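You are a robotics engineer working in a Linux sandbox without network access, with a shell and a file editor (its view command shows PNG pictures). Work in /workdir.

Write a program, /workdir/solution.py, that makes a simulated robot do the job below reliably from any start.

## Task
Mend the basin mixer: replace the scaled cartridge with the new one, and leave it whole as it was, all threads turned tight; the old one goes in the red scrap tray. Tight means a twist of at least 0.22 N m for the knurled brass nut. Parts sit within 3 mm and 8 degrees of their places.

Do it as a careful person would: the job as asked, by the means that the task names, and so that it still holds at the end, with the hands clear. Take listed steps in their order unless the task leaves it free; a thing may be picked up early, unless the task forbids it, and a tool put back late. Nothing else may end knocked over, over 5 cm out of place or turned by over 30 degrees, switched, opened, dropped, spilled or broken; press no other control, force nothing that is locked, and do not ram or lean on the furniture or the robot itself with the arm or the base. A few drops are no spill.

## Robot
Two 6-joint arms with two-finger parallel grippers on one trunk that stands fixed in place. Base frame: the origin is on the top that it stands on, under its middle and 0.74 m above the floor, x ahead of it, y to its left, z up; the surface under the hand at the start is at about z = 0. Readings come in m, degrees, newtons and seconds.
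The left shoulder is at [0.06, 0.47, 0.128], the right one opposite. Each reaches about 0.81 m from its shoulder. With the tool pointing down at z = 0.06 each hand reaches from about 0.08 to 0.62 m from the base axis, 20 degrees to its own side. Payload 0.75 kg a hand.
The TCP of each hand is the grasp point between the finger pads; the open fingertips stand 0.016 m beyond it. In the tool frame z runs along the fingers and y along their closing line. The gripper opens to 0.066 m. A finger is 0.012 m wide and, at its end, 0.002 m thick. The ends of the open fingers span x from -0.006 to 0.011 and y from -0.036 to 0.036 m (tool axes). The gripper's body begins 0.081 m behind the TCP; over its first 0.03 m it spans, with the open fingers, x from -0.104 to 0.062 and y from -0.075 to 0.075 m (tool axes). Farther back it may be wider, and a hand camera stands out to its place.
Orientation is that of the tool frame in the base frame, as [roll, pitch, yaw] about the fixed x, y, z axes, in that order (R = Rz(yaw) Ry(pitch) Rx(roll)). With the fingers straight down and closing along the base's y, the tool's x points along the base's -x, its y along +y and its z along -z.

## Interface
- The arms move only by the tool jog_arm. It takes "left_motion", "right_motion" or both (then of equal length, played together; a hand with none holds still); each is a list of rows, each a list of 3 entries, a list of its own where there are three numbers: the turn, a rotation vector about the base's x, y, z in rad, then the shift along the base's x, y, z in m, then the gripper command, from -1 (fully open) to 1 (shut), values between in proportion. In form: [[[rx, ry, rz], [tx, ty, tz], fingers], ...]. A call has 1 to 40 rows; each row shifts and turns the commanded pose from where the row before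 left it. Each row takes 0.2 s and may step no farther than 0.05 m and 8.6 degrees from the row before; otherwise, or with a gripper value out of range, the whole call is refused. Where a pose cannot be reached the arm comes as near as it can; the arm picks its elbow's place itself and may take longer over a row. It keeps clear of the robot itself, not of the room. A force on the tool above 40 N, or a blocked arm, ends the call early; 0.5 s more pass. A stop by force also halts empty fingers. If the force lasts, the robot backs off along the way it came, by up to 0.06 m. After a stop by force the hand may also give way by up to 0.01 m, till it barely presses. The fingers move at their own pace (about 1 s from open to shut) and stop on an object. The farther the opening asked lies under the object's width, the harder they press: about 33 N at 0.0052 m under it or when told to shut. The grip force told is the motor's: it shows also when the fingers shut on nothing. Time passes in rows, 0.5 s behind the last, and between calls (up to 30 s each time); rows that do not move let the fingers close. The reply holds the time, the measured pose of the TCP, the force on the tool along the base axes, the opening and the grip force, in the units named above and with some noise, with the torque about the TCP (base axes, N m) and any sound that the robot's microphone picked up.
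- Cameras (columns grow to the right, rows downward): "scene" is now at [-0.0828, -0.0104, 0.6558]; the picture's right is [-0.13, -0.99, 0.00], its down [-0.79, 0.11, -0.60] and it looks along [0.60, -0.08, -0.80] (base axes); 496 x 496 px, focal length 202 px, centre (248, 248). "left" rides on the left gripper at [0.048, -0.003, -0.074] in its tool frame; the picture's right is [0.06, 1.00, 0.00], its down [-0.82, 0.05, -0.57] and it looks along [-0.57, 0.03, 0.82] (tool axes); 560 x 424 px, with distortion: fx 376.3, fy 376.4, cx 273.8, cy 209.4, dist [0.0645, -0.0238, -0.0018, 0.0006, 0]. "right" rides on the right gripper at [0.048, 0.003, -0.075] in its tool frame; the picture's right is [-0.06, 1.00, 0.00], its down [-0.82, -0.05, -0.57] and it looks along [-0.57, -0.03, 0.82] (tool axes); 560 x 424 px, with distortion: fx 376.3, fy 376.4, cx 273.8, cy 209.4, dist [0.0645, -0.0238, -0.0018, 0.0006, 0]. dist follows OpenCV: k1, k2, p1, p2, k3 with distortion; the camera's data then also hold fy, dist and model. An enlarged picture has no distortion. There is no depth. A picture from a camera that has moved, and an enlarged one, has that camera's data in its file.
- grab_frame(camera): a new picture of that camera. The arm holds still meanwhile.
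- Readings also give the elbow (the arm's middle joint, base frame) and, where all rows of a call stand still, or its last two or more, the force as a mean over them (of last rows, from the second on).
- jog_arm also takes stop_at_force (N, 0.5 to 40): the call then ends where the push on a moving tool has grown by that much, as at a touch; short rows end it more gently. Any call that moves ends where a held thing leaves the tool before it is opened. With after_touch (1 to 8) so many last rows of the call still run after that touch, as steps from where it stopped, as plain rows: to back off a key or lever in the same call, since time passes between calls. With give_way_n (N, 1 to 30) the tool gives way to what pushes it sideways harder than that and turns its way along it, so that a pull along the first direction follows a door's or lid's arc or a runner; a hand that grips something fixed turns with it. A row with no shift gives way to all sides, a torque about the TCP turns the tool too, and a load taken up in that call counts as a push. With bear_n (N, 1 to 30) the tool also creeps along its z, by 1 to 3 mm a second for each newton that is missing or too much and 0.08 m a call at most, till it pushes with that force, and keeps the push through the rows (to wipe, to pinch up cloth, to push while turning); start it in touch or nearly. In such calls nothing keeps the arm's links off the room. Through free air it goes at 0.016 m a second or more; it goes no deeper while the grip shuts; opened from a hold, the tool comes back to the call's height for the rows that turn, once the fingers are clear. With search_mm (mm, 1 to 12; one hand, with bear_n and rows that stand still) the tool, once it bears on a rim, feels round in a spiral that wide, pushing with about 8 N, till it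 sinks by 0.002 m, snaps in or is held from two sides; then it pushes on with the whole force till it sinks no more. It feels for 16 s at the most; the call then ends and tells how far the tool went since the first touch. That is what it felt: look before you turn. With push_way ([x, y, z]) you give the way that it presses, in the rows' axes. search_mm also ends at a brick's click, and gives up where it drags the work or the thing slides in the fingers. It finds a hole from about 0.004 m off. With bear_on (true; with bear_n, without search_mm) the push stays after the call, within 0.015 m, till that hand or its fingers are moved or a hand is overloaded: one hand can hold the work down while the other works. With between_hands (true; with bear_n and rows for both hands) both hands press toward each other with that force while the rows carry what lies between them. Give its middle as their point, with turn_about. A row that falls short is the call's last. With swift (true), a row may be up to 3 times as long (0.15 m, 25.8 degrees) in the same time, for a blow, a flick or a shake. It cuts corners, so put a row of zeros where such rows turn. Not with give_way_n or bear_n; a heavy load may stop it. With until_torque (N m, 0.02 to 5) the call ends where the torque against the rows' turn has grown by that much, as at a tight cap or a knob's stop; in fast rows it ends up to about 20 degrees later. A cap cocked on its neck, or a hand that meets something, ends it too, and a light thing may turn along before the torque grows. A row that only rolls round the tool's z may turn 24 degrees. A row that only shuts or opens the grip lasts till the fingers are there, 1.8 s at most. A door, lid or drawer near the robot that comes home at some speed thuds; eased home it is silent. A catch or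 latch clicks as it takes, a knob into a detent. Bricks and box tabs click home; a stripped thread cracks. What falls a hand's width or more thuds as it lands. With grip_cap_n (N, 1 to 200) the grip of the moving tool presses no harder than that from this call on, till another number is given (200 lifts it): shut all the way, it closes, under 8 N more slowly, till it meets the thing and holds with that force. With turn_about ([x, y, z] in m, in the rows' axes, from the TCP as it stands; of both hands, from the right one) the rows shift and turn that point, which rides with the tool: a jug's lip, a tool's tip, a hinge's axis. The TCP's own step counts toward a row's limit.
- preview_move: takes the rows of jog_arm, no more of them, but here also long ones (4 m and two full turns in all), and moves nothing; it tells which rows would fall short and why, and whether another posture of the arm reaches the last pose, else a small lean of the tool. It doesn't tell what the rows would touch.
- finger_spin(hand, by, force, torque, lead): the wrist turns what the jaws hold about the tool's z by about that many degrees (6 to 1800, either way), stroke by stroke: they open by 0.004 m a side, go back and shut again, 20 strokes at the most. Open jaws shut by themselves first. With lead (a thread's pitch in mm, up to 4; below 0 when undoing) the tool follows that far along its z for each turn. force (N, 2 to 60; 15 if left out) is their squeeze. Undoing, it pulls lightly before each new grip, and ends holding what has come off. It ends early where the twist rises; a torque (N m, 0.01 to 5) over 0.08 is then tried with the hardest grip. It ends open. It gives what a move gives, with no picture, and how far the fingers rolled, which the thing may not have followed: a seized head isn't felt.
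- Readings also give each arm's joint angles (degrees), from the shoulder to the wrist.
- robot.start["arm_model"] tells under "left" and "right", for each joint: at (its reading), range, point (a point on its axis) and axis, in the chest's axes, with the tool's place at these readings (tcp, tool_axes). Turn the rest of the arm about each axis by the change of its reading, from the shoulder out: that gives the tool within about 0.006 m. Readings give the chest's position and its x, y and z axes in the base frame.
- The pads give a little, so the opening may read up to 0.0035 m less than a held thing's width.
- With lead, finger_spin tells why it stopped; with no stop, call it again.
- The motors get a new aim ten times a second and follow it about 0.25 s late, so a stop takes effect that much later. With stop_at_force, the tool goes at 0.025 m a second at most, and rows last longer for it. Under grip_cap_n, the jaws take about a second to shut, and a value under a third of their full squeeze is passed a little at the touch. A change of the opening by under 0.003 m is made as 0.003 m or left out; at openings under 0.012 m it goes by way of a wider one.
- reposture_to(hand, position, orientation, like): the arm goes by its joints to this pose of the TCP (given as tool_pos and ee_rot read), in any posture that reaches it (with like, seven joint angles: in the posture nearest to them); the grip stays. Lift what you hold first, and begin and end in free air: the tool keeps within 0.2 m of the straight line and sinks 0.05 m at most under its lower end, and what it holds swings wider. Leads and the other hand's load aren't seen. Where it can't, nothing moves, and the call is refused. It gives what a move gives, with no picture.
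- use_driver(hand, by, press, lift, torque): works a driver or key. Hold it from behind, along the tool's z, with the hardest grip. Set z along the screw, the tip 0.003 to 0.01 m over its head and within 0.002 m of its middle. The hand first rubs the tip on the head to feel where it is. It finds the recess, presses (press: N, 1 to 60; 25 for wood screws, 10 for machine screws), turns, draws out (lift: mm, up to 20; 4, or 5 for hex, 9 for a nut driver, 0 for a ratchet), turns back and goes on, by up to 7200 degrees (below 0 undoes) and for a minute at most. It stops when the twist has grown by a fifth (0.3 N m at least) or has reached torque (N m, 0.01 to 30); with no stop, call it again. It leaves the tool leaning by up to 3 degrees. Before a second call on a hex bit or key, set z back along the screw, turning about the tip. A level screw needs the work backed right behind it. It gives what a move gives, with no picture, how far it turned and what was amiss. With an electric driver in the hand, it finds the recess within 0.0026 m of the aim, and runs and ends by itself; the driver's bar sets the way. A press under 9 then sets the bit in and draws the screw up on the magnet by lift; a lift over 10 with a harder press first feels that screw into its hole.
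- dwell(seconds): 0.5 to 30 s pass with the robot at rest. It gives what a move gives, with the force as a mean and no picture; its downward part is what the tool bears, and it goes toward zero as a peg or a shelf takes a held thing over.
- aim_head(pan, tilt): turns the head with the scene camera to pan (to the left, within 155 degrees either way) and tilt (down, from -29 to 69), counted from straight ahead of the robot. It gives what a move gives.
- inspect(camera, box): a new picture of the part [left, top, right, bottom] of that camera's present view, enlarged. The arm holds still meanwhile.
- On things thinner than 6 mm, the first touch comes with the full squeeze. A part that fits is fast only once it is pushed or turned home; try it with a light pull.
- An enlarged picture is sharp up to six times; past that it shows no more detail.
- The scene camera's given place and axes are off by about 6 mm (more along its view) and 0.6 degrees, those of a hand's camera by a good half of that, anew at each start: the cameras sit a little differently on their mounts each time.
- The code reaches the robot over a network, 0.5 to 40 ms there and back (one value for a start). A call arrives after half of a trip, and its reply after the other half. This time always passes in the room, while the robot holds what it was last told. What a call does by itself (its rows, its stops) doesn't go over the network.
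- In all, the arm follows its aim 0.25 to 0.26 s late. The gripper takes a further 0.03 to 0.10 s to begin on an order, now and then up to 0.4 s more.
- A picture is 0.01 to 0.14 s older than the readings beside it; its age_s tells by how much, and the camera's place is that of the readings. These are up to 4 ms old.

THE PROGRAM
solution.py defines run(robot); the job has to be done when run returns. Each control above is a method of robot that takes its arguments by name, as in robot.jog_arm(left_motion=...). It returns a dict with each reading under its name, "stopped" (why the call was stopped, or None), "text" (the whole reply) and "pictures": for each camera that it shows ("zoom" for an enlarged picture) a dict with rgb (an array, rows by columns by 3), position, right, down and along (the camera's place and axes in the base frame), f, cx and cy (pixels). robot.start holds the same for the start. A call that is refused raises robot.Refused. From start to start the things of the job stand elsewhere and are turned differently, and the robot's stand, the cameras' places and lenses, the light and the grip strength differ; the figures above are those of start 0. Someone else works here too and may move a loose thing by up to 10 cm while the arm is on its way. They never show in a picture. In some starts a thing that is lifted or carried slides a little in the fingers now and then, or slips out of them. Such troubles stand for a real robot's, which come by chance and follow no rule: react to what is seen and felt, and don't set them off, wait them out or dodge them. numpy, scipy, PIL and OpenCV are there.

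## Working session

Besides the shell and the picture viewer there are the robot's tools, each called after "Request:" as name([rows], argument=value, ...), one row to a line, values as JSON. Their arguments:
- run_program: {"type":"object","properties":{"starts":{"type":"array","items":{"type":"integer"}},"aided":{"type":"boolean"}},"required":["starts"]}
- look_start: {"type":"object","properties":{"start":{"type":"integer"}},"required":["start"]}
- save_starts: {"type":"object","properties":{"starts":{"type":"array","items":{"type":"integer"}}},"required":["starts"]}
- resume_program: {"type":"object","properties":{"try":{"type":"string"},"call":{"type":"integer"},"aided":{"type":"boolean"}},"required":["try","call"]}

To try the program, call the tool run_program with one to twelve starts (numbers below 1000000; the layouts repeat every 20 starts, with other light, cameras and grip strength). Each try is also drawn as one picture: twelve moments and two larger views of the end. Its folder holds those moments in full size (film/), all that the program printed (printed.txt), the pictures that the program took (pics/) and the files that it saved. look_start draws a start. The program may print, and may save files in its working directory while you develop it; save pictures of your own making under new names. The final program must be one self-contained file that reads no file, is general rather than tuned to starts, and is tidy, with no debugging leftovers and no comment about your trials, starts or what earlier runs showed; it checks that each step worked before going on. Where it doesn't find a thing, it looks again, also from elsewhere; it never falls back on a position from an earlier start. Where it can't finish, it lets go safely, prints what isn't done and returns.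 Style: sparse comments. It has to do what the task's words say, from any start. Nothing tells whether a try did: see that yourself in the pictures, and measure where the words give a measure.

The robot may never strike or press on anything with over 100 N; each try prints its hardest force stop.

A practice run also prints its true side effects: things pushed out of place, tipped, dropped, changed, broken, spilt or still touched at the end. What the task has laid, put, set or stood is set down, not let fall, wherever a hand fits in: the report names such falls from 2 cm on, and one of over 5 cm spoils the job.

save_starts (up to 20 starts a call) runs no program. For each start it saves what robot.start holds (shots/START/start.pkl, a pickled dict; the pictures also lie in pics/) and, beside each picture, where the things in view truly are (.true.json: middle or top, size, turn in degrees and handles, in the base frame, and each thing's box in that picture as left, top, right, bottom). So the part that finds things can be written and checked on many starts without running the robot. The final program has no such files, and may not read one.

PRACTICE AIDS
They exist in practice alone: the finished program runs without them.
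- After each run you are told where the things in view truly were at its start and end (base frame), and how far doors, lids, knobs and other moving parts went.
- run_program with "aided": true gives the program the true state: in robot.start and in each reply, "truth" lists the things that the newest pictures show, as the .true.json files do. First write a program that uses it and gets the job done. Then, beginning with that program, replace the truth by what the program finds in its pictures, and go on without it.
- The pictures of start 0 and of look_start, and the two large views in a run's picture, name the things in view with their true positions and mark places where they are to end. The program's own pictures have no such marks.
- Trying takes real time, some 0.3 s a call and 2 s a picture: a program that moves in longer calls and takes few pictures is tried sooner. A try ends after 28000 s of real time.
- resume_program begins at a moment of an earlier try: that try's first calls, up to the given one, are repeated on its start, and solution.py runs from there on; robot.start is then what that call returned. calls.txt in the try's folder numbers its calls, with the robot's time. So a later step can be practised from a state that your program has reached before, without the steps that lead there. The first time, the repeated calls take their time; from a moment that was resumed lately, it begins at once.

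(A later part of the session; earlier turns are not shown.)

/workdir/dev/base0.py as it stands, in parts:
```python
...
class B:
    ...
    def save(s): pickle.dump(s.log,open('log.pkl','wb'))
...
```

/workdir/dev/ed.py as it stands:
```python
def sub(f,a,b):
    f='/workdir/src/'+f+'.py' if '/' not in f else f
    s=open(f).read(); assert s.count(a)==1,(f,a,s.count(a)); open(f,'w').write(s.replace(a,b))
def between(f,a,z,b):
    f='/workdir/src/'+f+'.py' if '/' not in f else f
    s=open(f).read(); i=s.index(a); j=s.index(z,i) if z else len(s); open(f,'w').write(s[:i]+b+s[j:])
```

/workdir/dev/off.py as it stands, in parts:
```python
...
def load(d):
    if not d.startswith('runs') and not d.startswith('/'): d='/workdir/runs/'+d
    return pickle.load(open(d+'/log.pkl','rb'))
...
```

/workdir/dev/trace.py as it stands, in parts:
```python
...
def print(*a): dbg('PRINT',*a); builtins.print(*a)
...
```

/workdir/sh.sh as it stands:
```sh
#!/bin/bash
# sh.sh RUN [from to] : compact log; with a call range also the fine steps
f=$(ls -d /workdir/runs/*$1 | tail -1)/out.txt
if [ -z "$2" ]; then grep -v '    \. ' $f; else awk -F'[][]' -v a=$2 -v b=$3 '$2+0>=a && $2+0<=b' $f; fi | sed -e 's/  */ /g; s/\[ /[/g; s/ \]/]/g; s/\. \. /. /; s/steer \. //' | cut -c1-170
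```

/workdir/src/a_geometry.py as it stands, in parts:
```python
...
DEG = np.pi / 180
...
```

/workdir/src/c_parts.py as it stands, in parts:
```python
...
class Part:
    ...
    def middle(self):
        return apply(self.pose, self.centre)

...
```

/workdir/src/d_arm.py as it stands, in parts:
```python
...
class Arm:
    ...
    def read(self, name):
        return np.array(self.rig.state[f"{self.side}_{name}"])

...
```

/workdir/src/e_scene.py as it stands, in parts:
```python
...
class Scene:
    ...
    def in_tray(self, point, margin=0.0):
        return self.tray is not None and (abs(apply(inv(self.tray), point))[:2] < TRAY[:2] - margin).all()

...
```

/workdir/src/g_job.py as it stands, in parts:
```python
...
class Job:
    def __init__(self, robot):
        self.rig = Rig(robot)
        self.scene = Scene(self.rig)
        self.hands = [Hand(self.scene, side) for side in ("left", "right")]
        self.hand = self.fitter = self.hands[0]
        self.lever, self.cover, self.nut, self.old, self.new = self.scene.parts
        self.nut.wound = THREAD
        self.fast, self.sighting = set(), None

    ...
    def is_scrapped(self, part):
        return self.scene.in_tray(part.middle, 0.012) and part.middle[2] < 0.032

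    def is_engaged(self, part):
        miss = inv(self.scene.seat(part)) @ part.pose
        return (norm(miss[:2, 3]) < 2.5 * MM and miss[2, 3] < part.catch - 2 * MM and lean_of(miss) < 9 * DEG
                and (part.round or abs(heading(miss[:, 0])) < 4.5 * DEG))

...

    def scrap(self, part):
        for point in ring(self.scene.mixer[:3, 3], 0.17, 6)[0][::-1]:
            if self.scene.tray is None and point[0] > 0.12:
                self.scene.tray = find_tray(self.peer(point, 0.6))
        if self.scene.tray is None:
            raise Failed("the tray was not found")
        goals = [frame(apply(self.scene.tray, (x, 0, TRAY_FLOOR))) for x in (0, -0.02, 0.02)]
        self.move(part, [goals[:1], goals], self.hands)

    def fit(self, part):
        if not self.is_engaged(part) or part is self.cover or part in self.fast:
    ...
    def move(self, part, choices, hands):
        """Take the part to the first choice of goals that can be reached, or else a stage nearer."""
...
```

```bash
cd /workdir && for s in 292 293 294 295 296 297 298 299 300 301 302 303; do echo -n "$s mixer $(grep -o 'survey mixer.*yaw [-0-9.]* tray' runs/031_start$s/out.txt | sed 's/.*yaw //; s/ tray//') | "; awk '/=== fit lever/{f=1} f' runs/031_start$s/out.txt | awk '/=== scrap/{exit} 1' | grep "examine\|feel\|push_home" | sed -E 's/\[([0-9]+)\] (e|f)[a-z]* q=\S+ .* lean (\S+) yaw (\S+) TRUE.* yaw=(\S+).*/\2:\4(\5)/; s/.*push_home (.).*/P\1/' | tr '\n' ' '; echo; done; ./sh.sh 031_start302 596 648 | grep -v miss= | cut -c1-170
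```

```text
292 mixer -0.7 | e:-0.4(-89.0) f:0.3(-88.0) PF e:-0.2(-89.0) PT e:-0.1(-89.0) 
293 mixer 0.4 | e:0.5(-89.0) f:-0.7(-90.0) PF e:3.3(-87.0) PT e:2.6(-87.0) 
294 mixer -0.3 | e:-0.3(-90.0) f:-0.3(-90.0) PF e:-1.1(-91.0) PT e:-1.6(-91.0) 
295 mixer -0.2 | e:-0.3(-89.0) f:2.5(-87.0) PF e:-0.7(-90.0) PT e:-0.3(-89.0) 
296 mixer 0.3 | e:0.7(-89.0) f:0.7(-89.0) PF e:-0.2(-90.0) PT e:1.3(-88.0) 
297 mixer -0.0 | e:0.0(-89.0) f:1.0(-88.0) PF e:2.0(-87.0) PT e:0.3(-89.0) 
298 mixer 0.6 | e:0.5(-89.0) f:1.5(-88.0) PF e:2.2(-88.0) PT e:1.8(-88.0) 
299 mixer 0.3 | e:-0.1(-90.0) f:0.2(-89.0) PF e:0.8(-89.0) PT e:0.7(-89.0) 
300 mixer 0.3 | e:3.8(-86.0) f:-0.6(-90.0) PF e:3.5(-86.0) PT e:1.6(-88.0) 
301 mixer -0.3 | e:-0.6(-89.0) f:1.2(-88.0) PF e:0.4(-89.0) PT e:0.0(-89.0) 
302 mixer 0.1 | e:0.1(-90.0) f:-0.1(-90.0) PF e:3.5(-86.0) PT e:3.6(-86.0) 
303 mixer 0.3 | e:-0.1(-89.0) f:0.6(-89.0) PF e:0.8(-89.0) PT e:0.4(-89.0) 
[596] advance left=0.1 limit=32 F=[-1.2 -0.6 -3.2] Tz=-0.04 w=37.0 pad=[219.9 192.3 19.7] tilt=6.0 load=[219.9 192.4 11.4] lean 0.5 yaw 0.0 
[596] lift F=[-1.2 -0.6 -3.2] Tz=-0.04 w=37.0 pad=[219.9 192.3 19.7] tilt=6.0 load=[219.9 192.4 11.4] lean 0.5 yaw 0.0 
[597] travel F=[-3.1 5.8 -3.2] Tz=0.0 w=37.0 pad=[311.3 57.3 200.] tilt=5.2 load=[311.3 57.5 191.7] lean 0.4 yaw -0.4 
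[597] > insert [313.9 54.7 153.] lean 0.0 yaw 0.1
[599] feel q=0.96 hold=[1.3 -0.1 20.4] [311.6 57.4 191.6] lean 0.3 yaw -0.1 TRUE c=[310.8 91.7 206.] foot=0.192 tilt=0 yaw=-90.0 
[604] settle F=[-3.4 5.7 -2.6] Tz=-0.02 w=37.0 pad=[313.9 53.7 193.6] tilt=4.6 load=[313.8 54.2 185.2] lean 0.7 yaw 0.4 
[606] advance left=-0.5 limit=8 F=[2.5 -3.6 1.8] Tz=-0.04 w=37.0 pad=[314.3 53.5 185.9] tilt=4.6 load=[314.2 54. 177.5] lean 0.7 yaw 0.6 
[617] advance left=4.3 limit=6 F=[0.1 -2.2 8.7] Tz=-0.04 w=37.0 pad=[314. 54.5 161.8] tilt=4.9 load=[314. 54.9 153.3] lean 0.4 yaw 0.5 
[618] advance left=3.4 limit=10 F=[-0.3 1. 11.8] Tz=-0.02 w=37.0 pad=[314. 54.4 161.7] tilt=5.1 load=[314.1 54.8 153.2] lean 0.2 yaw 0.5 
[618] push_home False 
[619] relax F=[-0.2 0.7 -1.9] Tz=0.04 w=37.0 pad=[313.6 55.5 161.8] tilt=4.9 
[621] back_off F=[-4.1 5.2 -3.2] Tz=-0.02 w=53.0 pad=[312.5 58.2 202.8] tilt=4.5 
[623] examine q=0.97 [314.1 55.3 154.4] lean 3.9 yaw 3.5 TRUE c=[310.8 89.7 166.] foot=0.148 tilt=5 yaw=-86.0 
[623] > press lever
[625] travel F=[-3.5 7.3 -3.7] Tz=0.03 w=0.0 pad=[312.1 59.1 209.] tilt=4.2 
[631] settle F=[-0.6 1.9 0.6] Tz=-0.01 w=0.0 pad=[313.1 58.2 196.3] tilt=4.0 
[636] advance left=-0.2 limit=6 F=[3.3 -5.4 4.4] Tz=0.04 w=0.0 pad=[313.9 57.1 185.1] tilt=4.1 
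[642] HEARD snap
[642] advance left=28.3 limit=33 F=[0.3 -1.8 15.5] Tz=0.0 w=0.0 pad=[315.3 57.4 183.4] tilt=5.4 
[642] push_home True 
[643] relax F=[-2. 4.2 1.1] Tz=-0.03 w=0.0 pad=[313.7 58. 184.] tilt=4.7 
[644] back_off F=[-4. 5.2 -2.2] Tz=-0.01 w=0.0 pad=[311.9 61. 204.4] tilt=4.3 
[647] examine q=0.97 [313.9 55.3 152.2] lean 0.3 yaw 3.6 TRUE c=[311.8 88.7 167.] foot=0.153 tilt=0 yaw=-86.0 cpu 1.0
```

```bash
cd /workdir && cat > /tmp/e.py <<'EOF'
exec(open('/workdir/dev/ed.py').read())
sub('g_job','< 4.5 * DEG))','< 4 * DEG))')
sub('g_job','''        return self.scene.in_tray(part.middle, 0.012) and part.middle[2] < 0.032
''','''        return self.scene.in_tray(part.middle, 0.012) and part.middle[2] < 0.032 and part in self.fast
''')
sub('g_job','''    def scrap(self, part):
''','''    def scrap(self, part):
        """Stand the part in the tray; one that has fallen into it gets a single try at that."""
        if self.scene.in_tray(part.middle):
            self.fast.add(part)
''')
sub('g_job','''        self.move(part, [goals[:1], goals], self.hands)
''','''        self.move(part, [goals[:1], goals], self.hands)
        self.fast.add(part)
''')
s=open('/workdir/src/g_job.py').read().replace('self.fast','self.secured'); open('/workdir/src/g_job.py','w').write(s)
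EOF
python3 /tmp/e.py; tail -12 dev/fake.py; cat > dev/lay.py <<'EOF'
exec(open('/workdir/dev/off.py').read())
R=[]
for d in sorted(glob.glob('runs/01[78]_*')):
    T={}
    for e in load(d):
        for t in e[3].get('truth',[]):
            if 'centre' in t: T.setdefault(t['name'],np.r_[t['centre'][:2],t['yaw']])
    R.append([T.get(k,np.full(3,np.nan)) for k in('chrome cover','new cartridge','red scrap tray','mixer leaflet')])
R=np.array(R); np.save('/workdir/dev/layouts.npy',R)
for r in R: print(r[0,:2],r[1,:2],r[2].round(2),r[3].round(2),'d',[round(float(norm(r[a,:2]-r[b,:2])),2) for a,b in((0,1),(0,2),(1,2),(0,3),(1,3),(2,3))])
EOF
python3 dev/lay.py | sed 's/  */ /g'
```

```text
    t=time.time(); M=s.spare(np.array(P),s.width); m=M.min(); k,j=np.unravel_index(M.argmin(),M.shape)
    if m<.003 or time.time()-t>2: LOG.append(f'[room {m*1e3:.0f} {k}/{len(P)} pt{j}/{M.shape[1]} load={bool(s.load)} {P[k][:3,3].round(3)} {time.time()-t:.1f}s]')
    return _ro(s,P)
Hand.follow=ro
if __name__=='__main__' and sys.argv[0].endswith('fake.py'):
    D=sorted(glob.glob('runs/01[78]_*'))
    for i in map(int,sys.argv[1:]):
        r,job=setup(D[i]); LOG.clear(); t=time.time()
        try:
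            for name,step in job.steps(): step()
        except (Failed,Retry) as e: LOG.append(f'FAILED {name} {e}')
        print(i,[h.looks for h in job.hands],r.calls,r.rows,f'{time.time()-t:.0f}s',' '.join(LOG))
[0.305 0.1 ] [0.222 0.197] [nan nan nan] [ 0.59 0.21 -75. ] d [0.13, nan, nan, 0.31, 0.37, nan]
[0.255 0.1 ] [ 0.224 -0.046] [ 0.32 -0.14 6. ] [ 0.6 0.07 -72. ] d [0.15, 0.25, 0.13, 0.34, 0.39, 0.35]
[0.305 0.05 ] [ 0.141 -0.145] [ 0.37 -0.12 111. ] [ 0.6 -0.03 -79. ] d [0.25, 0.19, 0.23, 0.31, 0.48, 0.25]
[0.305 0.1 ] [ 0.166 -0.062] [ 0.35 -0.11 -179. ] [ 0.63 0.04 -108. ] d [0.21, 0.22, 0.19, 0.33, 0.47, 0.31]
[0.205 0.1 ] [ 0.321 -0.054] [ 0.3 -0.19 -87. ] [ 0.53 0.07 -108. ] d [0.19, 0.31, 0.14, 0.32, 0.24, 0.35]
[0.305 0.1 ] [ 0.238 -0.097] [ 0.43 -0.09 -7. ] [ 0.63 0.2 -89. ] d [0.21, 0.22, 0.19, 0.34, 0.49, 0.35]
[0.255 0.05 ] [ 0.242 -0.127] [ 0.13 -0.02 94. ] [ 0.52 -0.08 -109. ] d [0.18, 0.14, 0.16, 0.29, 0.28, 0.39]
[0.305 0.1 ] [ 0.169 -0.193] [ 0.39 -0.07 84. ] [ 0.67 0.11 -93. ] d [0.32, 0.19, 0.26, 0.36, 0.58, 0.33]
[0.155 0.15 ] [0.133 0.015] [nan nan nan] [ 0.47 0.07 -84. ] d [0.14, nan, nan, 0.33, 0.34, nan]
[0.255 0.1 ] [0.148 0.006] [ 0.29 -0.12 -65. ] [ 0.53 -0.01 -89. ] d [0.14, 0.22, 0.19, 0.29, 0.38, 0.26]
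[0.255 0.15 ] [0.324 0.224] [nan nan nan] [nan nan nan] d [0.1, nan, nan, nan, nan, nan]
[0.305 0.15 ] [ 0.21 -0.139] [ 0.47 -0.11 -64. ] [ 0.63 0.25 -76. ] d [0.3, 0.31, 0.27, 0.34, 0.57, 0.39]
[0.255 0.05 ] [ 0.159 -0.109] [ 0.35 -0.14 -68. ] [ 0.62 -0.06 -76. ] d [0.19, 0.21, 0.19, 0.38, 0.46, 0.28]
[0.305 0.1 ] [0.198 0.016] [ 0.45 -0.04 67. ] [ 0.65 0.12 -91. ] d [0.14, 0.2, 0.26, 0.35, 0.47, 0.27]
[0.305 0. ] [ 0.417 -0.12 ] [ 0.28 -0.19 -106. ] [ 0.61 -0. -87. ] d [0.16, 0.19, 0.16, 0.3, 0.23, 0.38]
[0.305 0.05 ] [ 0.384 -0.25 ] [ 0.25 -0.11 159. ] [ 0.6 0.08 -106. ] d [0.31, 0.17, 0.2, 0.3, 0.39, 0.4]
[0.255 0.05 ] [ 0.214 -0.142] [ 0.34 -0.22 -80. ] [ 0.57 -0.08 -81. ] d [0.2, 0.28, 0.15, 0.34, 0.37, 0.27]
[0.305 0.1 ] [ 0.206 -0.017] [ 0.46 -0.11 126. ] [ 0.53 0.22 -102. ] d [0.15, 0.26, 0.27, 0.26, 0.41, 0.34]
[0.305 0.1 ] [0.468 0.125] [ 0.25 -0.14 101. ] [nan nan nan] d [0.16, 0.25, 0.34, nan, nan, nan]
[0.305 0.1 ] [0.2 0.04] [ 0.32 -0.08 169. ] [ 0.63 0.03 -88. ] d [0.12, 0.18, 0.17, 0.33, 0.43, 0.33]
```

```bash
cd /workdir && ls && cat build.sh && wc -l src/* && cat src/a_geometry.py src/b_view.py
```

```text
__pycache__
bak
build.sh
dev
mont.py
pics
runs
sh.sh
shots
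solution.py
src
start0
#!/bin/bash
cd /workdir; cat src/*.py "$@" > solution.py; python3 -m py_compile solution.py && wc -l solution.py
  144 src/a_geometry.py
  222 src/b_view.py
  209 src/c_parts.py
  238 src/d_arm.py
  205 src/e_scene.py
  429 src/f_hand.py
  251 src/g_job.py
 1698 total
"""Mend the basin mixer: strip it, swap the cartridge, build it up again.

The head camera finds the things. Each arm then calibrates itself against the
fixed mixer with its own camera, which afterwards measures every part, on the
table and in the fingers. Lengths are in metres and angles in radians.
"""
from collections import namedtuple
from contextlib import suppress
from functools import partial
from itertools import product

import cv2
import numpy as np
from numpy.linalg import inv, norm
from scipy import ndimage
from scipy.optimize import least_squares
from scipy.spatial import ConvexHull
from scipy.spatial.distance import cdist
from scipy.spatial.transform import Rotation

MM = 0.001
DEG = np.pi / 180
X, Y, Z = np.eye(3)


class Failed(Exception):
    """The job cannot go on."""


class Retry(Exception):
    """A step did not work and has to be begun again."""


# ---------------------------------------------------------------- geometry

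def rot(vector):
    return cv2.Rodrigues(np.asarray(vector, float))[0]


def rotvec(matrix):
    return Rotation.from_matrix(matrix[:3, :3]).as_rotvec()


def frame(place=(0, 0, 0), turn=np.eye(3)):
    pose = np.eye(4)
    pose[:3, :3], pose[:3, 3] = turn, place
    return pose


def frames(places, turns):
    poses = np.tile(np.eye(4), (len(turns), 1, 1))
    poses[:, :3, :3], poses[:, :3, 3] = Rotation.from_rotvec(turns).as_matrix(), places
    return poses


def apply(pose, points):
    """The points in the pose's outer frame; a stack of poses gives a stack of point lists."""
    place = pose[:3, 3] if pose.ndim == 2 else pose[:, None, :3, 3]
    return np.asarray(points) @ pose[..., :3, :3].swapaxes(-1, -2) + place


def shifted(pose, by):
    return frame(by) @ pose


def turned(pose, vector, about):
    turn = rot(vector)
    return frame(about - turn @ about, turn) @ pose


def unit(vectors):
    return vectors / (norm(vectors, axis=-1, keepdims=True) + 1e-12)


def flat(vector):
    return np.asarray(vector) * (1, 1, 0)


def wrap(angle):
    return (angle + np.pi) % (2 * np.pi) - np.pi


def heading(vector):
    return np.arctan2(vector[..., 1], vector[..., 0])


def lean_of(pose):
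    return np.arccos(np.clip(pose[..., 2, 2], -1, 1))


def swing(a, b):
    """The shortest turn that takes direction a to b."""
    axis = np.cross(a, b)
    return unit(axis) * np.arctan2(norm(axis), a @ b)


def hand_turn(yaw, tilt=0.0):
    """Fingers down, camera looking toward yaw; tilt swings the tips that way."""
    return rot(Z * yaw) @ rot(Y * (np.pi - tilt))


def ring(centre, radius, count=None):
    angles = np.linspace(0, 2 * np.pi, count or int(radius * 3000) + 8, endpoint=False)
    out = np.c_[np.cos(angles), np.sin(angles), 0 * angles]
    return centre + out * radius, np.cross(Z, out)


def line(a, b):
    a, b = np.asarray(a), np.asarray(b)
    shares = np.linspace(0.05, 0.95, int(norm(b - a) * 500) + 1)[:, None]
    return a + shares * (b - a), np.tile(unit(b - a), (len(shares), 1))


def segment_gap(points, a, b):
    a, b = np.asarray(a, float), np.asarray(b, float)
    share = np.clip((points - a) @ (b - a) / ((b - a) @ (b - a)), 0, 1)
    return norm(points - a - share[..., None] * (b - a), axis=-1)


def box_gap(points, low, high):
    out = np.maximum(np.asarray(low) - points, points - np.asarray(high))
    return norm(np.maximum(out, 0), axis=-1) + np.minimum(out.max(-1), 0)


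def drum_gap(points, radius, height):
    return box_gap(np.stack([norm(points[..., :2], axis=-1), points[..., 2]], -1), (-1, 0), (radius, height))


def evolve(score, size, stages, count=3000):
    """The best of a population of normal samples, bred once for each stage."""
    random = np.random.default_rng(0)
    samples = np.r_[np.zeros((1, size)), random.normal(size=(count, size))]
    for stage in stages:
        samples = samples.clip(-3.5, 3.5)
        elite = samples[np.argsort(-score(samples, stage))[:24]]
        parents, a, b = elite[random.integers(0, len(elite), (3, 600))]
        samples = np.r_[elite, parents + 0.6 * (a - b) + random.normal(size=a.shape) * 0.3 * elite.std(0)]
    return samples[0]


def solve(residuals, start, scale=1.0):
    return least_squares(residuals, start, loss="soft_l1", f_scale=scale, max_nfev=25, xtol=1e-4, ftol=1e-4).x


# ---------------------------------------------------------------- pictures

BLOCK = np.array([50, 60, 18]) * MM
BLOCK_ROUNDING = 2.5 * MM
DOTS = np.array([[4.5, 0, 27.2], [-4.5, 0, 27.2]]) * MM
DOT_RADIUS = 3 * MM
LEVER_SEAT = 153 * MM
TIP = np.array([3, 0, 16]) * MM


class View:
    """An undistorted picture, in colours relative to the table's grey."""

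    def __init__(self, picture, pose, grey=None):
        self.pose, self.f = pose, picture["f"]
        self.centre = np.array([picture["cx"], picture["cy"]]) - 0.5
        rgb = cv2.GaussianBlur(picture["rgb"].astype(np.float32), (0, 0), 0.8)
        self.size = np.array(rgb.shape[1::-1])
        self.grid = np.stack(np.meshgrid(*map(np.arange, self.size)), -1)
        self.grey = self.table_grey(rgb) if grey is None else grey
        self.rgb = rgb / self.grey
        self.light = self.rgb.mean(2)
        self.clear = np.ones(self.light.shape, bool)

    def table_grey(self, rgb):
        ground, colours = self.on_level(self.grid[::4, ::4], 0).reshape(-1, 3), rgb[::4, ::4].reshape(-1, 3)
        near = box_gap(ground, (0, -0.4, -1), (0.42, 0.4, 1)) < 0
        plain = (colours.min(1) > 0.6 * colours.max(1)) & (colours.mean(1) > 35)
        colours = colours[near & plain] if (near & plain).sum() > 100 else colours
        light = colours.mean(1)
        return np.median(colours[light > 0.6 * np.percentile(light, 75)], 0)

    def project(self, points, pose=None):
        local = apply(inv(self.pose if pose is None else pose), points)
        return self.centre + self.f * local[..., :2] / np.maximum(local[..., 2:], 1e-3)

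    def on_level(self, pixels, height):
        ray = (np.asarray(pixels, float) - self.centre) / self.f @ self.pose[:3, :2].T + self.pose[:3, 2]
        return self.pose[:3, 3] + ray * (height - self.pose[2, 3]) / np.minimum(ray[..., 2:], -1e-3)

    def scale_at(self, point):
        return self.f / apply(inv(self.pose), point)[2]

    def shows(self, pixels, margin=3):
        return ((pixels > margin) & (pixels < self.size - 1 - margin)).all(-1)

    def covers(self, pose, points):
        """The pixels within the convex outline of these points."""
        return hull_mask(self.project(apply(pose, points)), self.size)

    def trace(self, points, tangents):
        """Pixels and normals of a contour."""
        pixels = self.project(points)
        way = unit(self.project(points + tangents * 0.1 * MM) - pixels)
        return pixels, way[:, ::-1] * (1, -1)


def hue(rgb, name):
    r, g, b = np.moveaxis(rgb / (rgb.sum(-1, keepdims=True) + 0.05), -1, 0)
    lit = rgb.sum(-1) > 0.6
    if name == "red":
        return lit & (r - g > 0.1) & (g - b < 0.45 * (r - g))
    if name == "blue":
        return lit & (b - r > 0.11)
    if name == "warm":
        return lit & (r - b > 0.09) & (g - b > 0.4 * (r - g))
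    return (abs(r - b) < 0.065) & (abs(r - g) < 0.05) & (rgb.sum(-1) > 1.25)


def blobs(mask, least):
    """Pixel lists of the connected regions, the largest first."""
    count, labels, stats, _ = cv2.connectedComponentsWithStats(mask.astype(np.uint8))
    order = sorted(range(1, count), key=lambda i: -stats[i, 4])
    return [np.argwhere(labels == i)[:, ::-1] for i in order if stats[i, 4] >= least]


def hull_mask(pixels, size):
    mask = np.zeros(size[::-1], np.uint8)
    cv2.fillConvexPoly(mask, cv2.convexHull(np.clip(np.round(pixels), -9999, 9999).astype(np.int32)), 1)
    return mask > 0


def grown(mask, pixels):
    return ndimage.binary_dilation(mask, iterations=pixels)


def sample(image, pixels):
    pixels = pixels.astype(np.float32)
    return cv2.remap(np.asarray(image, np.float32), pixels[..., 0], pixels[..., 1], cv2.INTER_LINEAR)


def step_edges(view, pixels, normals, reach, sides):
    """Where the inside colour gives way to the outside one along each normal."""
    steps = np.arange(-reach - 5, reach + 6.0)
    lines = pixels[:, None] + normals[:, None] * steps[:, None]
    inner, outer, level = sides(sample(view.rgb, lines))
    inner &= view.shows(lines, 0)
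    offsets = np.full(len(pixels), np.nan)
    for i, row in enumerate(level):
        places = [k for k in range(5, len(steps) - 5) if inner[i, k - 5:k - 2].all() and outer[i, k + 3:k + 6].all()]
        if places:
            nearest = min(places, key=lambda k: abs(steps[k]))
            k = max((k for k in places if abs(k - nearest) < 6), key=lambda k: row[k - 1] - row[k + 1])
            high, low = row[k - 4:k - 2].mean(), row[k + 3:k + 5].mean()
            offsets[i] = steps[k] - 2.5 + np.clip((row[k - 2:k + 3] - low) / (high - low + 1e-6), -0.1, 1.1).sum()
    return pixels + normals * offsets[:, None], np.isfinite(offsets)


def wood_sides(rgb):
    return hue(rgb, "warm"), hue(rgb, "grey"), rgb[..., 0] - rgb[..., 2]


def finger_sides(rgb):
    light = rgb.mean(-1)
    return light < 0.52, light > 0.62, -light


def find_dots(view, near, yaws=(0,)):
    """Pixels of the lever's red and blue dot, or None."""
    middle = view.project(near)
    around = view.project(ring(near, 5.5 * MM, 12)[0]) - middle
    levels = view.rgb @ (1, -1, 0), view.rgb @ (-1, 0, 1)
    spots = [level - np.max([sample(level, view.grid + step) for step in around], 0) for level in levels]
    within = norm(view.grid - middle, axis=-1) < 0.06 * view.scale_at(near)
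    best, pair = 0.12, None
    for yaw in yaws:
        steps = view.project(near + flat(DOTS) @ rot(-Z * yaw)) - middle
        match = np.minimum(*(sample(spot, view.grid + step) for spot, step in zip(spots, steps))) * within
        if match.max() > best:
            best, pair = match.max(), view.grid.reshape(-1, 2)[match.argmax()] + steps
    if pair is not None:
        for _, (pixel, level) in product(range(2), zip(pair, levels)):
            low, high = (np.median(sample(level, pixel + around[None] * size)) for size in (1, 0.25))
            weight = np.clip(2 * (level - low) / (high - low) - 0.5, 1e-6, 1) * hull_mask(pixel + around, view.size)
            pixel[:] = ndimage.center_of_mass(weight)[::-1]
    return pair


def tap_gap(points, top=0.18):
    """Distance from the mixer's column and spout, in the mixer's frame."""
    column = np.maximum(norm(points[..., :2], axis=-1) - 0.028, points[..., 2] - top)
    return np.minimum(column, segment_gap(points, (0, 0, 0.082), (0, 0.11, 0.092)) - 0.018)


def block_outline(eye):
    """Points and tangents of the wooden block's outline where the tap does not hide it."""
    points, tangents = [], []
    centre = Z * BLOCK[2]
    for (i, j, k), si, sj in product(((0, 1, 2), (0, 2, 1), (1, 2, 0)), (-1, 1), (-1, 1)):
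        if (si * (eye - centre)[i] > BLOCK[i]) != (sj * (eye - centre)[j] > BLOCK[j]):
            for share in np.linspace(-0.9, 0.9, int(BLOCK[k] * 450)):
                offset = np.zeros(3)
                offset[[i, j, k]] = si, sj, share
                offset *= BLOCK - BLOCK_ROUNDING
                out = unit(np.cross(np.eye(3)[k], centre + offset - eye))
                side = np.sign(out @ offset)
                points.append(centre + offset + out * side * BLOCK_ROUNDING)
                tangents.append(np.eye(3)[k] * side)
    points, tangents = np.array(points), np.array(tangents)
    sight = points[:, None] + unit(eye - points)[:, None] * np.arange(0, 0.3, 0.004)[:, None]
    handle = segment_gap(sight, (0, 0, 0.172), (0, 0.088, 0.172)) - 0.011
    seen = np.minimum(tap_gap(sight), handle).min(1) > 2 * MM
    return points[seen], tangents[seen]


def align_view(view, outline, sides, reaches, spread, marks=None):
    """Correct the view's pose so that a known outline (and marks) fit the picture."""
    first, x = view.pose, np.zeros(6)

    def pose(x):
        return first @ frame(x[:3] * spread[0], rot(x[3:] * spread[1]))

    def fixed(x):
        return x if marks is None else np.r_[x, np.repeat(view.project(marks[0], pose(x)) - marks[1], 6) * 3]

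    if marks is not None:
        x = solve(fixed, x, 1e3)
        view.pose = pose(x)
    for reach in reaches:
        points, tangents = outline(view.pose[:3, 3])
        pixels, normals = view.trace(points, tangents)
        edges, found = step_edges(view, pixels, normals, reach, sides)
        if found.sum() < 20:
            return False
        points, edges, normals = points[found], edges[found], normals[found]

        def misses(x):
            return ((view.project(points, pose(x)) - edges) * normals).sum(1)

        x = solve(lambda x: np.r_[misses(x) * 3, fixed(x)], x, max(1, reach / 5))
        view.pose = pose(x)
    good = normals[abs(misses(x)) < 0.8]
    return len(good) > 0.7 * len(normals) and np.linalg.eigvalsh(good.T @ good)[0] > 4


def sight_mixer(view):
    """Correct a view given in the mixer's frame by the block and the lever's dots."""
    marks = DOTS + Z * LEVER_SEAT
    dots = find_dots(view, marks.mean(0))
    return dots is not None and align_view(view, block_outline, wood_sides, (40, 25, 12, 5, 3),
                                           (20 * MM, 5 * DEG), (marks, dots))


def mask_fingers(view, tool, width):
    corners = np.array([[6, -0.7, 1], [6, 2.5, 1], [-6, -0.7, 1], [-6, 2.5, 1],
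                        [19, -0.7, -50], [19, 18, -50], [-16, -0.7, -50], [-16, 18, -50]]) * MM
    for side in (-1, 1):
        view.clear &= ~view.covers(tool, (corners + TIP + Y * width / 2) * (1, side, 1))


def sight_fingers(view, width):
    """Correct a view given in the tool's frame by the outline of the open fingertips."""
    corners = np.array([[8.5, 5.7, -14], [5, 1.4, 0], [5, 0, 0], [-5, 0, 0], [-7.5, 0, -14]]) * MM
    points, tangents = [], []
    for side, (k, count) in product((-1, 1), ((0, 10), (2, 8), (3, 10))):
        a, b = (corners[k:k + 2] + TIP + Y * width / 2) * (1, side, 1)
        points += list(a + (b - a) * np.linspace(0.12, 0.88, count)[:, None])
        tangents += [unit(a - b) * side] * count
    outline = np.array(points), np.array(tangents)
    return align_view(view, lambda eye: outline, finger_sides, (50, 40, 20, 8, 3), (5 * MM, 0.3 * DEG))
```

```bash
cd /workdir && cat src/c_parts.py
```

```text
# ---------------------------------------------------------------- parts

PAD = np.array([2.5, 0, 12]) * MM
SPINS = np.arange(0, 360, 15) * DEG
PITCHES = np.arange(-180, 180, 5) * DEG
INVERTED = 115 * DEG
CELL = 0.2 * MM


class Part:
    """A turned part; its frame lies in the middle of its underside, z along its axis.

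    It is gripped at the height pinch from above, at waist from the side and nearer its rim from below.
    In the mixer it sits at the height seat, and it begins to engage catch above that.
    """

    round = True

    def __init__(self, name, colour, profile, pinch, waist, seat, catch):
        self.name, self.colour = name, colour
        self.profile = np.array(profile) * MM
        self.pinch, self.seat, self.catch = pinch * MM, seat * MM, catch * MM
        self.radius, self.height = self.profile.max(0)
        self.centre = Z * waist * MM
        self.hull = np.concatenate([ring(Z * z, r, 12)[0] for r, z in self.profile[1:-1]])
        self.hull = self.hull[ConvexHull(self.hull).vertices]
        corners = np.round(self.profile / CELL + (0, 150)).astype(np.int32)
        section = cv2.fillPoly(np.zeros((650, 300), np.uint8), [corners], 1)
        self.distances = ndimage.distance_transform_edt(1 - section, CELL) - 3 * MM * section
        heights = np.select([abs(PITCHES) < 12 * DEG, abs(PITCHES) < INVERTED], [pinch, waist], waist / 2) * MM
        self.grasps = np.array([[frame(Z * height, hand_turn(spin, pitch)) for height, pitch in zip(heights, PITCHES)]
                                for spin in SPINS]) @ frame(-PAD)
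        self.spun = wrap(SPINS - SPINS[:, None])
        self.spin_costs = 2 * abs(self.spun)
        self.pose = None

    @property
    def middle(self):
        return apply(self.pose, self.centre)

    def gap(self, points):
        cells = np.stack([points[..., 2] / CELL + 150, norm(points[..., :2], axis=-1) / CELL], -1).round()
        inside = np.clip(cells, 0, (649, 299)).astype(int)
        return self.distances[inside[..., 0], inside[..., 1]] + norm(cells - inside, axis=-1) * CELL

    def span(self, grasp):
        """Where the grasp's closing line enters and leaves the part."""
        steps = np.arange(-0.04, 0.04, CELL)
        solid = steps[self.gap(apply(grasp, PAD + Y * steps[:, None])) < 0]
        return solid[[0, -1]] if len(solid) else steps[[0, -1]]

    def attitudes(self):
        """The turns in which it can rest."""
        ends = [np.eye(3), rot(Y * np.pi)][:1 + (self.height < 2 * self.radius)]
        return ends + [rot(Z * yaw) @ rot(Y * 90 * DEG) for yaw in SPINS[::3]]

    def resting(self, turn, ground):
        return frame(ground - flat(turn @ self.centre) - Z * (self.hull @ turn[2]).min(), turn)

    def righted(self, pose, ground):
        """The poses from which it comes to stand upright, having lain in this pose."""
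        return [frame(ground)]

    def edges(self, eye):
        """Pairs of points and tangents along sharp rims, painted bands and the outline."""
        pieces = []
        ways = unit(np.roll(self.profile, -1, 0) - self.profile)
        for (r, z), before, after in zip(self.profile, np.roll(ways, 1, 0), ways):
            if r > 0:
                points, tangents = ring(Z * z, r)
                facing = [((flat(points) / r * dz - Z * dr) * (eye - points)).sum(1) for dr, dz in (before, after)]
                shown = (facing[0] * facing[1] < 0) | (not np.cos(35 * DEG) < before @ after < 0.9999)
                pieces.append((points[shown], tangents[shown]))
        for (r0, z0), (r1, z1) in zip(self.profile, self.profile[1:]):
            cosine = (r0 + (r1 - r0) * (eye[2] - z0) / (z1 - z0 + 1e-9)) / (norm(eye[:2]) + 1e-9)
            if z1 - z0 > 3 * MM and abs(cosine) < 1:
                for side in (-1, 1):
                    out = rot(Z * (heading(eye) + side * np.arccos(cosine))) @ X
                    pieces.append(line(out * r0 + Z * z0, out * r1 + Z * z1))
        return pieces

    def contour(self, eye):
        points, tangents = map(np.concatenate, zip(*self.edges(eye)))
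        sight = points[:, None] + unit(eye - points)[:, None] * np.arange(1.5, 60, 1.5)[:, None] * MM
        aside = unit(np.cross(tangents, eye - points))[:, None] * 0.4 * MM
        seen = (self.gap(sight + aside) > 0).all(1) | (self.gap(sight - aside) > 0).all(1)
        return points[seen], tangents[seen]


class Lever(Part):
    """The hub with its handle along y."""

    LOW, HIGH = np.array([[-8.5, 17, 14], [8.5, 88, 23]]) * MM
    ROUNDING = 2.5 * MM
    # Grasps for a fallen lever: y, z, the axis that turns the closing line away from y, and a cost.
    MAKESHIFTS = (34, 18.5, X, 0), (11, 13.5, X, 20), (62, 18.5, X, 40), (34, 18.5, Z, 40), (62, 18.5, Z, 60)
    round = False

    def __init__(self, *arguments):
        super().__init__(*arguments)
        handle = np.array(list(product(*zip(self.LOW, self.HIGH))))
        self.hull = np.r_[self.hull, handle, handle * (1, 0.6, 1)]
        self.centre = np.array([0, 20, 15]) * MM
        skews = abs(np.cos(SPINS))
        grasps, costs = list(self.grasps[skews < 0.55]), list(30 * skews[skews < 0.55])
        for (y, z, axis, cost), side in product(self.MAKESHIFTS, (-90, 90)):
            place, turn = (Y * y + Z * z) * MM, rot(axis * side * DEG)
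            grasps.append([frame(place, turn @ rot(Y * pitch)) @ frame(-PAD) for pitch in PITCHES])
            costs.append(cost)
        self.grasps, self.spun = np.array(grasps), np.zeros((len(costs), len(costs)))
        self.spin_costs = np.where(np.eye(len(costs)), costs, np.inf)

    def gap(self, points):
        handle = box_gap(points, self.LOW + self.ROUNDING, self.HIGH - self.ROUNDING) - self.ROUNDING
        return np.minimum(super().gap(points), handle)

    def attitudes(self):
        leans = np.array([-6 * X, 180 * Y, 90 * Y, -90 * Y, 90 * X]) * DEG
        return [rot(Z * yaw) @ rot(lean) for lean in leans for yaw in SPINS[::3]]

    def righted(self, pose, ground):
        lean = rot(-Y * 35 * DEG * np.sign(pose[2, 0]) * (abs(pose[2, 0]) > 0.8))
        return [self.resting(rot(Z * yaw) @ lean, ground) for yaw in SPINS[::4]]

    def edges(self, eye):
        pieces = super().edges(eye) + [ring(dot, DOT_RADIUS, 24) for dot in DOTS]
        (left, start, under), (right, end, over) = self.LOW + self.ROUNDING, self.HIGH - self.ROUNDING
        for z, up in ((under, -Z), (over, Z)):
            corners = np.array([(left, start, z), (left, end, z), (right, end, z), (right, start, z)])
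            for a, b in zip(corners, corners[1:]):
                aside = unit(np.cross(b - a, eye - a))
                outward = [way for way in (aside, -aside) if way @ up >= 0 and way @ np.cross(Z, b - a) >= 0]
                pieces += [line(a + way * self.ROUNDING, b + way * self.ROUNDING) for way in outward + [up]]
        return pieces


def make_parts():
    cartridge = [(0, 0), (15.9, 0), (17.5, 2), (17.5, 4), (17.5, 9), (17.5, 36.2), (12.5, 36.2), (12.5, 48.5),
                 (11.3, 50), (4.4, 50), (4.4, 68), (3.3, 70), (0, 70)]
    lever = [(0, 19), (4.9, 19), (4.9, 1.4), (6.4, 0), (18.9, 0), (18.9, 23), (14.9, 27), (0, 27)]
    cover = [(25, 0), (26.6, 0), (26.6, 18.5), (25.3, 24.9), (18.7, 27.7), (13.4, 27.7), (13.4, 22.7), (23.7, 22.7)]
    nut = [(21, 0), (23.8, 0), (23.8, 15.9), (22.9, 17), (13.1, 17), (13.1, 12), (21, 12)]
    return (Lever("lever", None, lever, 8.5, 12, 153, 19),
            Part("cover", None, cover, 8.5, 9.5, 124, 19),
            Part("nut", "warm", nut, 7.5, 8.5, 126, 14),
            Part("old cartridge", "warm", cartridge, 43, 22, 102, 32),
            Part("new cartridge", "blue", cartridge, 43, 22, 102, 32))


# Quality is the share of the contour that has an edge under it, evidence the length of edge explained.
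Fit = namedtuple("Fit", "pose quality evidence", defaults=(None, 0.0, -1.0))


def best_fit(fits):
    return max(fits, key=lambda fit: fit.evidence, default=Fit())


def edge_field(view):
    """Each pixel's edge direction, as a doubled angle, with a flattened strength."""
    image = np.sqrt(cv2.GaussianBlur(view.rgb, (0, 0), 0.8) + 0.05)
    dx, dy = (cv2.Sobel(image, cv2.CV_32F, *way, scale=1 / 8 / 0.008) for way in ((1, 0), (0, 1)))
    power = (dx * dx + dy * dy).sum(2)
    field = np.dstack([(dx * dx - dy * dy).sum(2), 2 * (dx * dy).sum(2)])
    return field / (power[..., None] + 1) ** 0.85


def edge_match(view, field, poses, points, tangents):
    """How well an edge runs through each contour point, for each pose."""
    local = inv(view.pose) @ poses
    places, ways = apply(local, points), tangents @ local[:, :3, :3].swapaxes(1, 2)
    plane = places[..., :2] / np.maximum(places[..., 2:], 1e-3)
    u, v = np.moveaxis(unit(ways[..., :2] - plane * ways[..., 2:]), -1, 0)
    found = sample(field, view.centre + view.f * plane)
    return found[..., 0] * (v * v - u * u) - found[..., 1] * 2 * u * v


def track(view, part, pose, shifts, turns, gap, pivot=None):
    """Fit the part's contour to the picture, given the shifts and turns that the pose may be off by.

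    Whatever has a negative gap may hide it.
    """
    freedoms = np.array([(*shift, 0, 0, 0) for shift in shifts] + [(0, 0, 0, *turn) for turn in turns])
    pivot = apply(pose, part.centre) if pivot is None else pivot
    scale, sharp = view.scale_at(pivot), edge_field(view) * view.clear[..., None]

    def poses_of(samples):
        moves = samples @ freedoms
        return frames(pivot + moves[:, :3], moves[:, 3:]) @ shifted(pose, -pivot)

    def outline(at):
        points, tangents = part.contour(apply(inv(at), view.pose[:3, 3]))
        places = apply(at, points)[:, None]
        pixels = view.project(places)
        sight = places + unit(view.pose[:3, 3] - places) * np.linspace(0, 0.5, 24)[:, None] ** 2
        seen = (sample(view.clear, pixels)[:, 0] > 0.5) & (gap(sight, part).min(1) > -2 * MM)
        lengths = 2.3 * MM / np.exp(-(cdist(pixels[:, 0], pixels[:, 0]) / (1.3 * MM * scale)) ** 2).sum(1)
        return points, tangents, lengths * seen, max(lengths @ seen, 0.4 * lengths.sum())

    def score(samples, blur):
        field, poses = cv2.GaussianBlur(sharp, (0, 0), np.clip(blur * scale, 0.3, 12)), poses_of(samples)
        points, tangents, lengths, whole = outline(poses[0])
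        return edge_match(view, field, poses, points, tangents) @ lengths / whole - 0.002 * (samples ** 2).sum(1)

    best = poses_of(evolve(score, len(freedoms), np.geomspace(1.2 * MM, 0.1 * MM, 14))[None])
    points, tangents, lengths, whole = outline(best[0])
    match = edge_match(view, sharp, best, points, tangents)[0]
    return Fit(best[0], (match > 0.3) @ lengths / whole, match @ lengths - 0.7 * whole)
```

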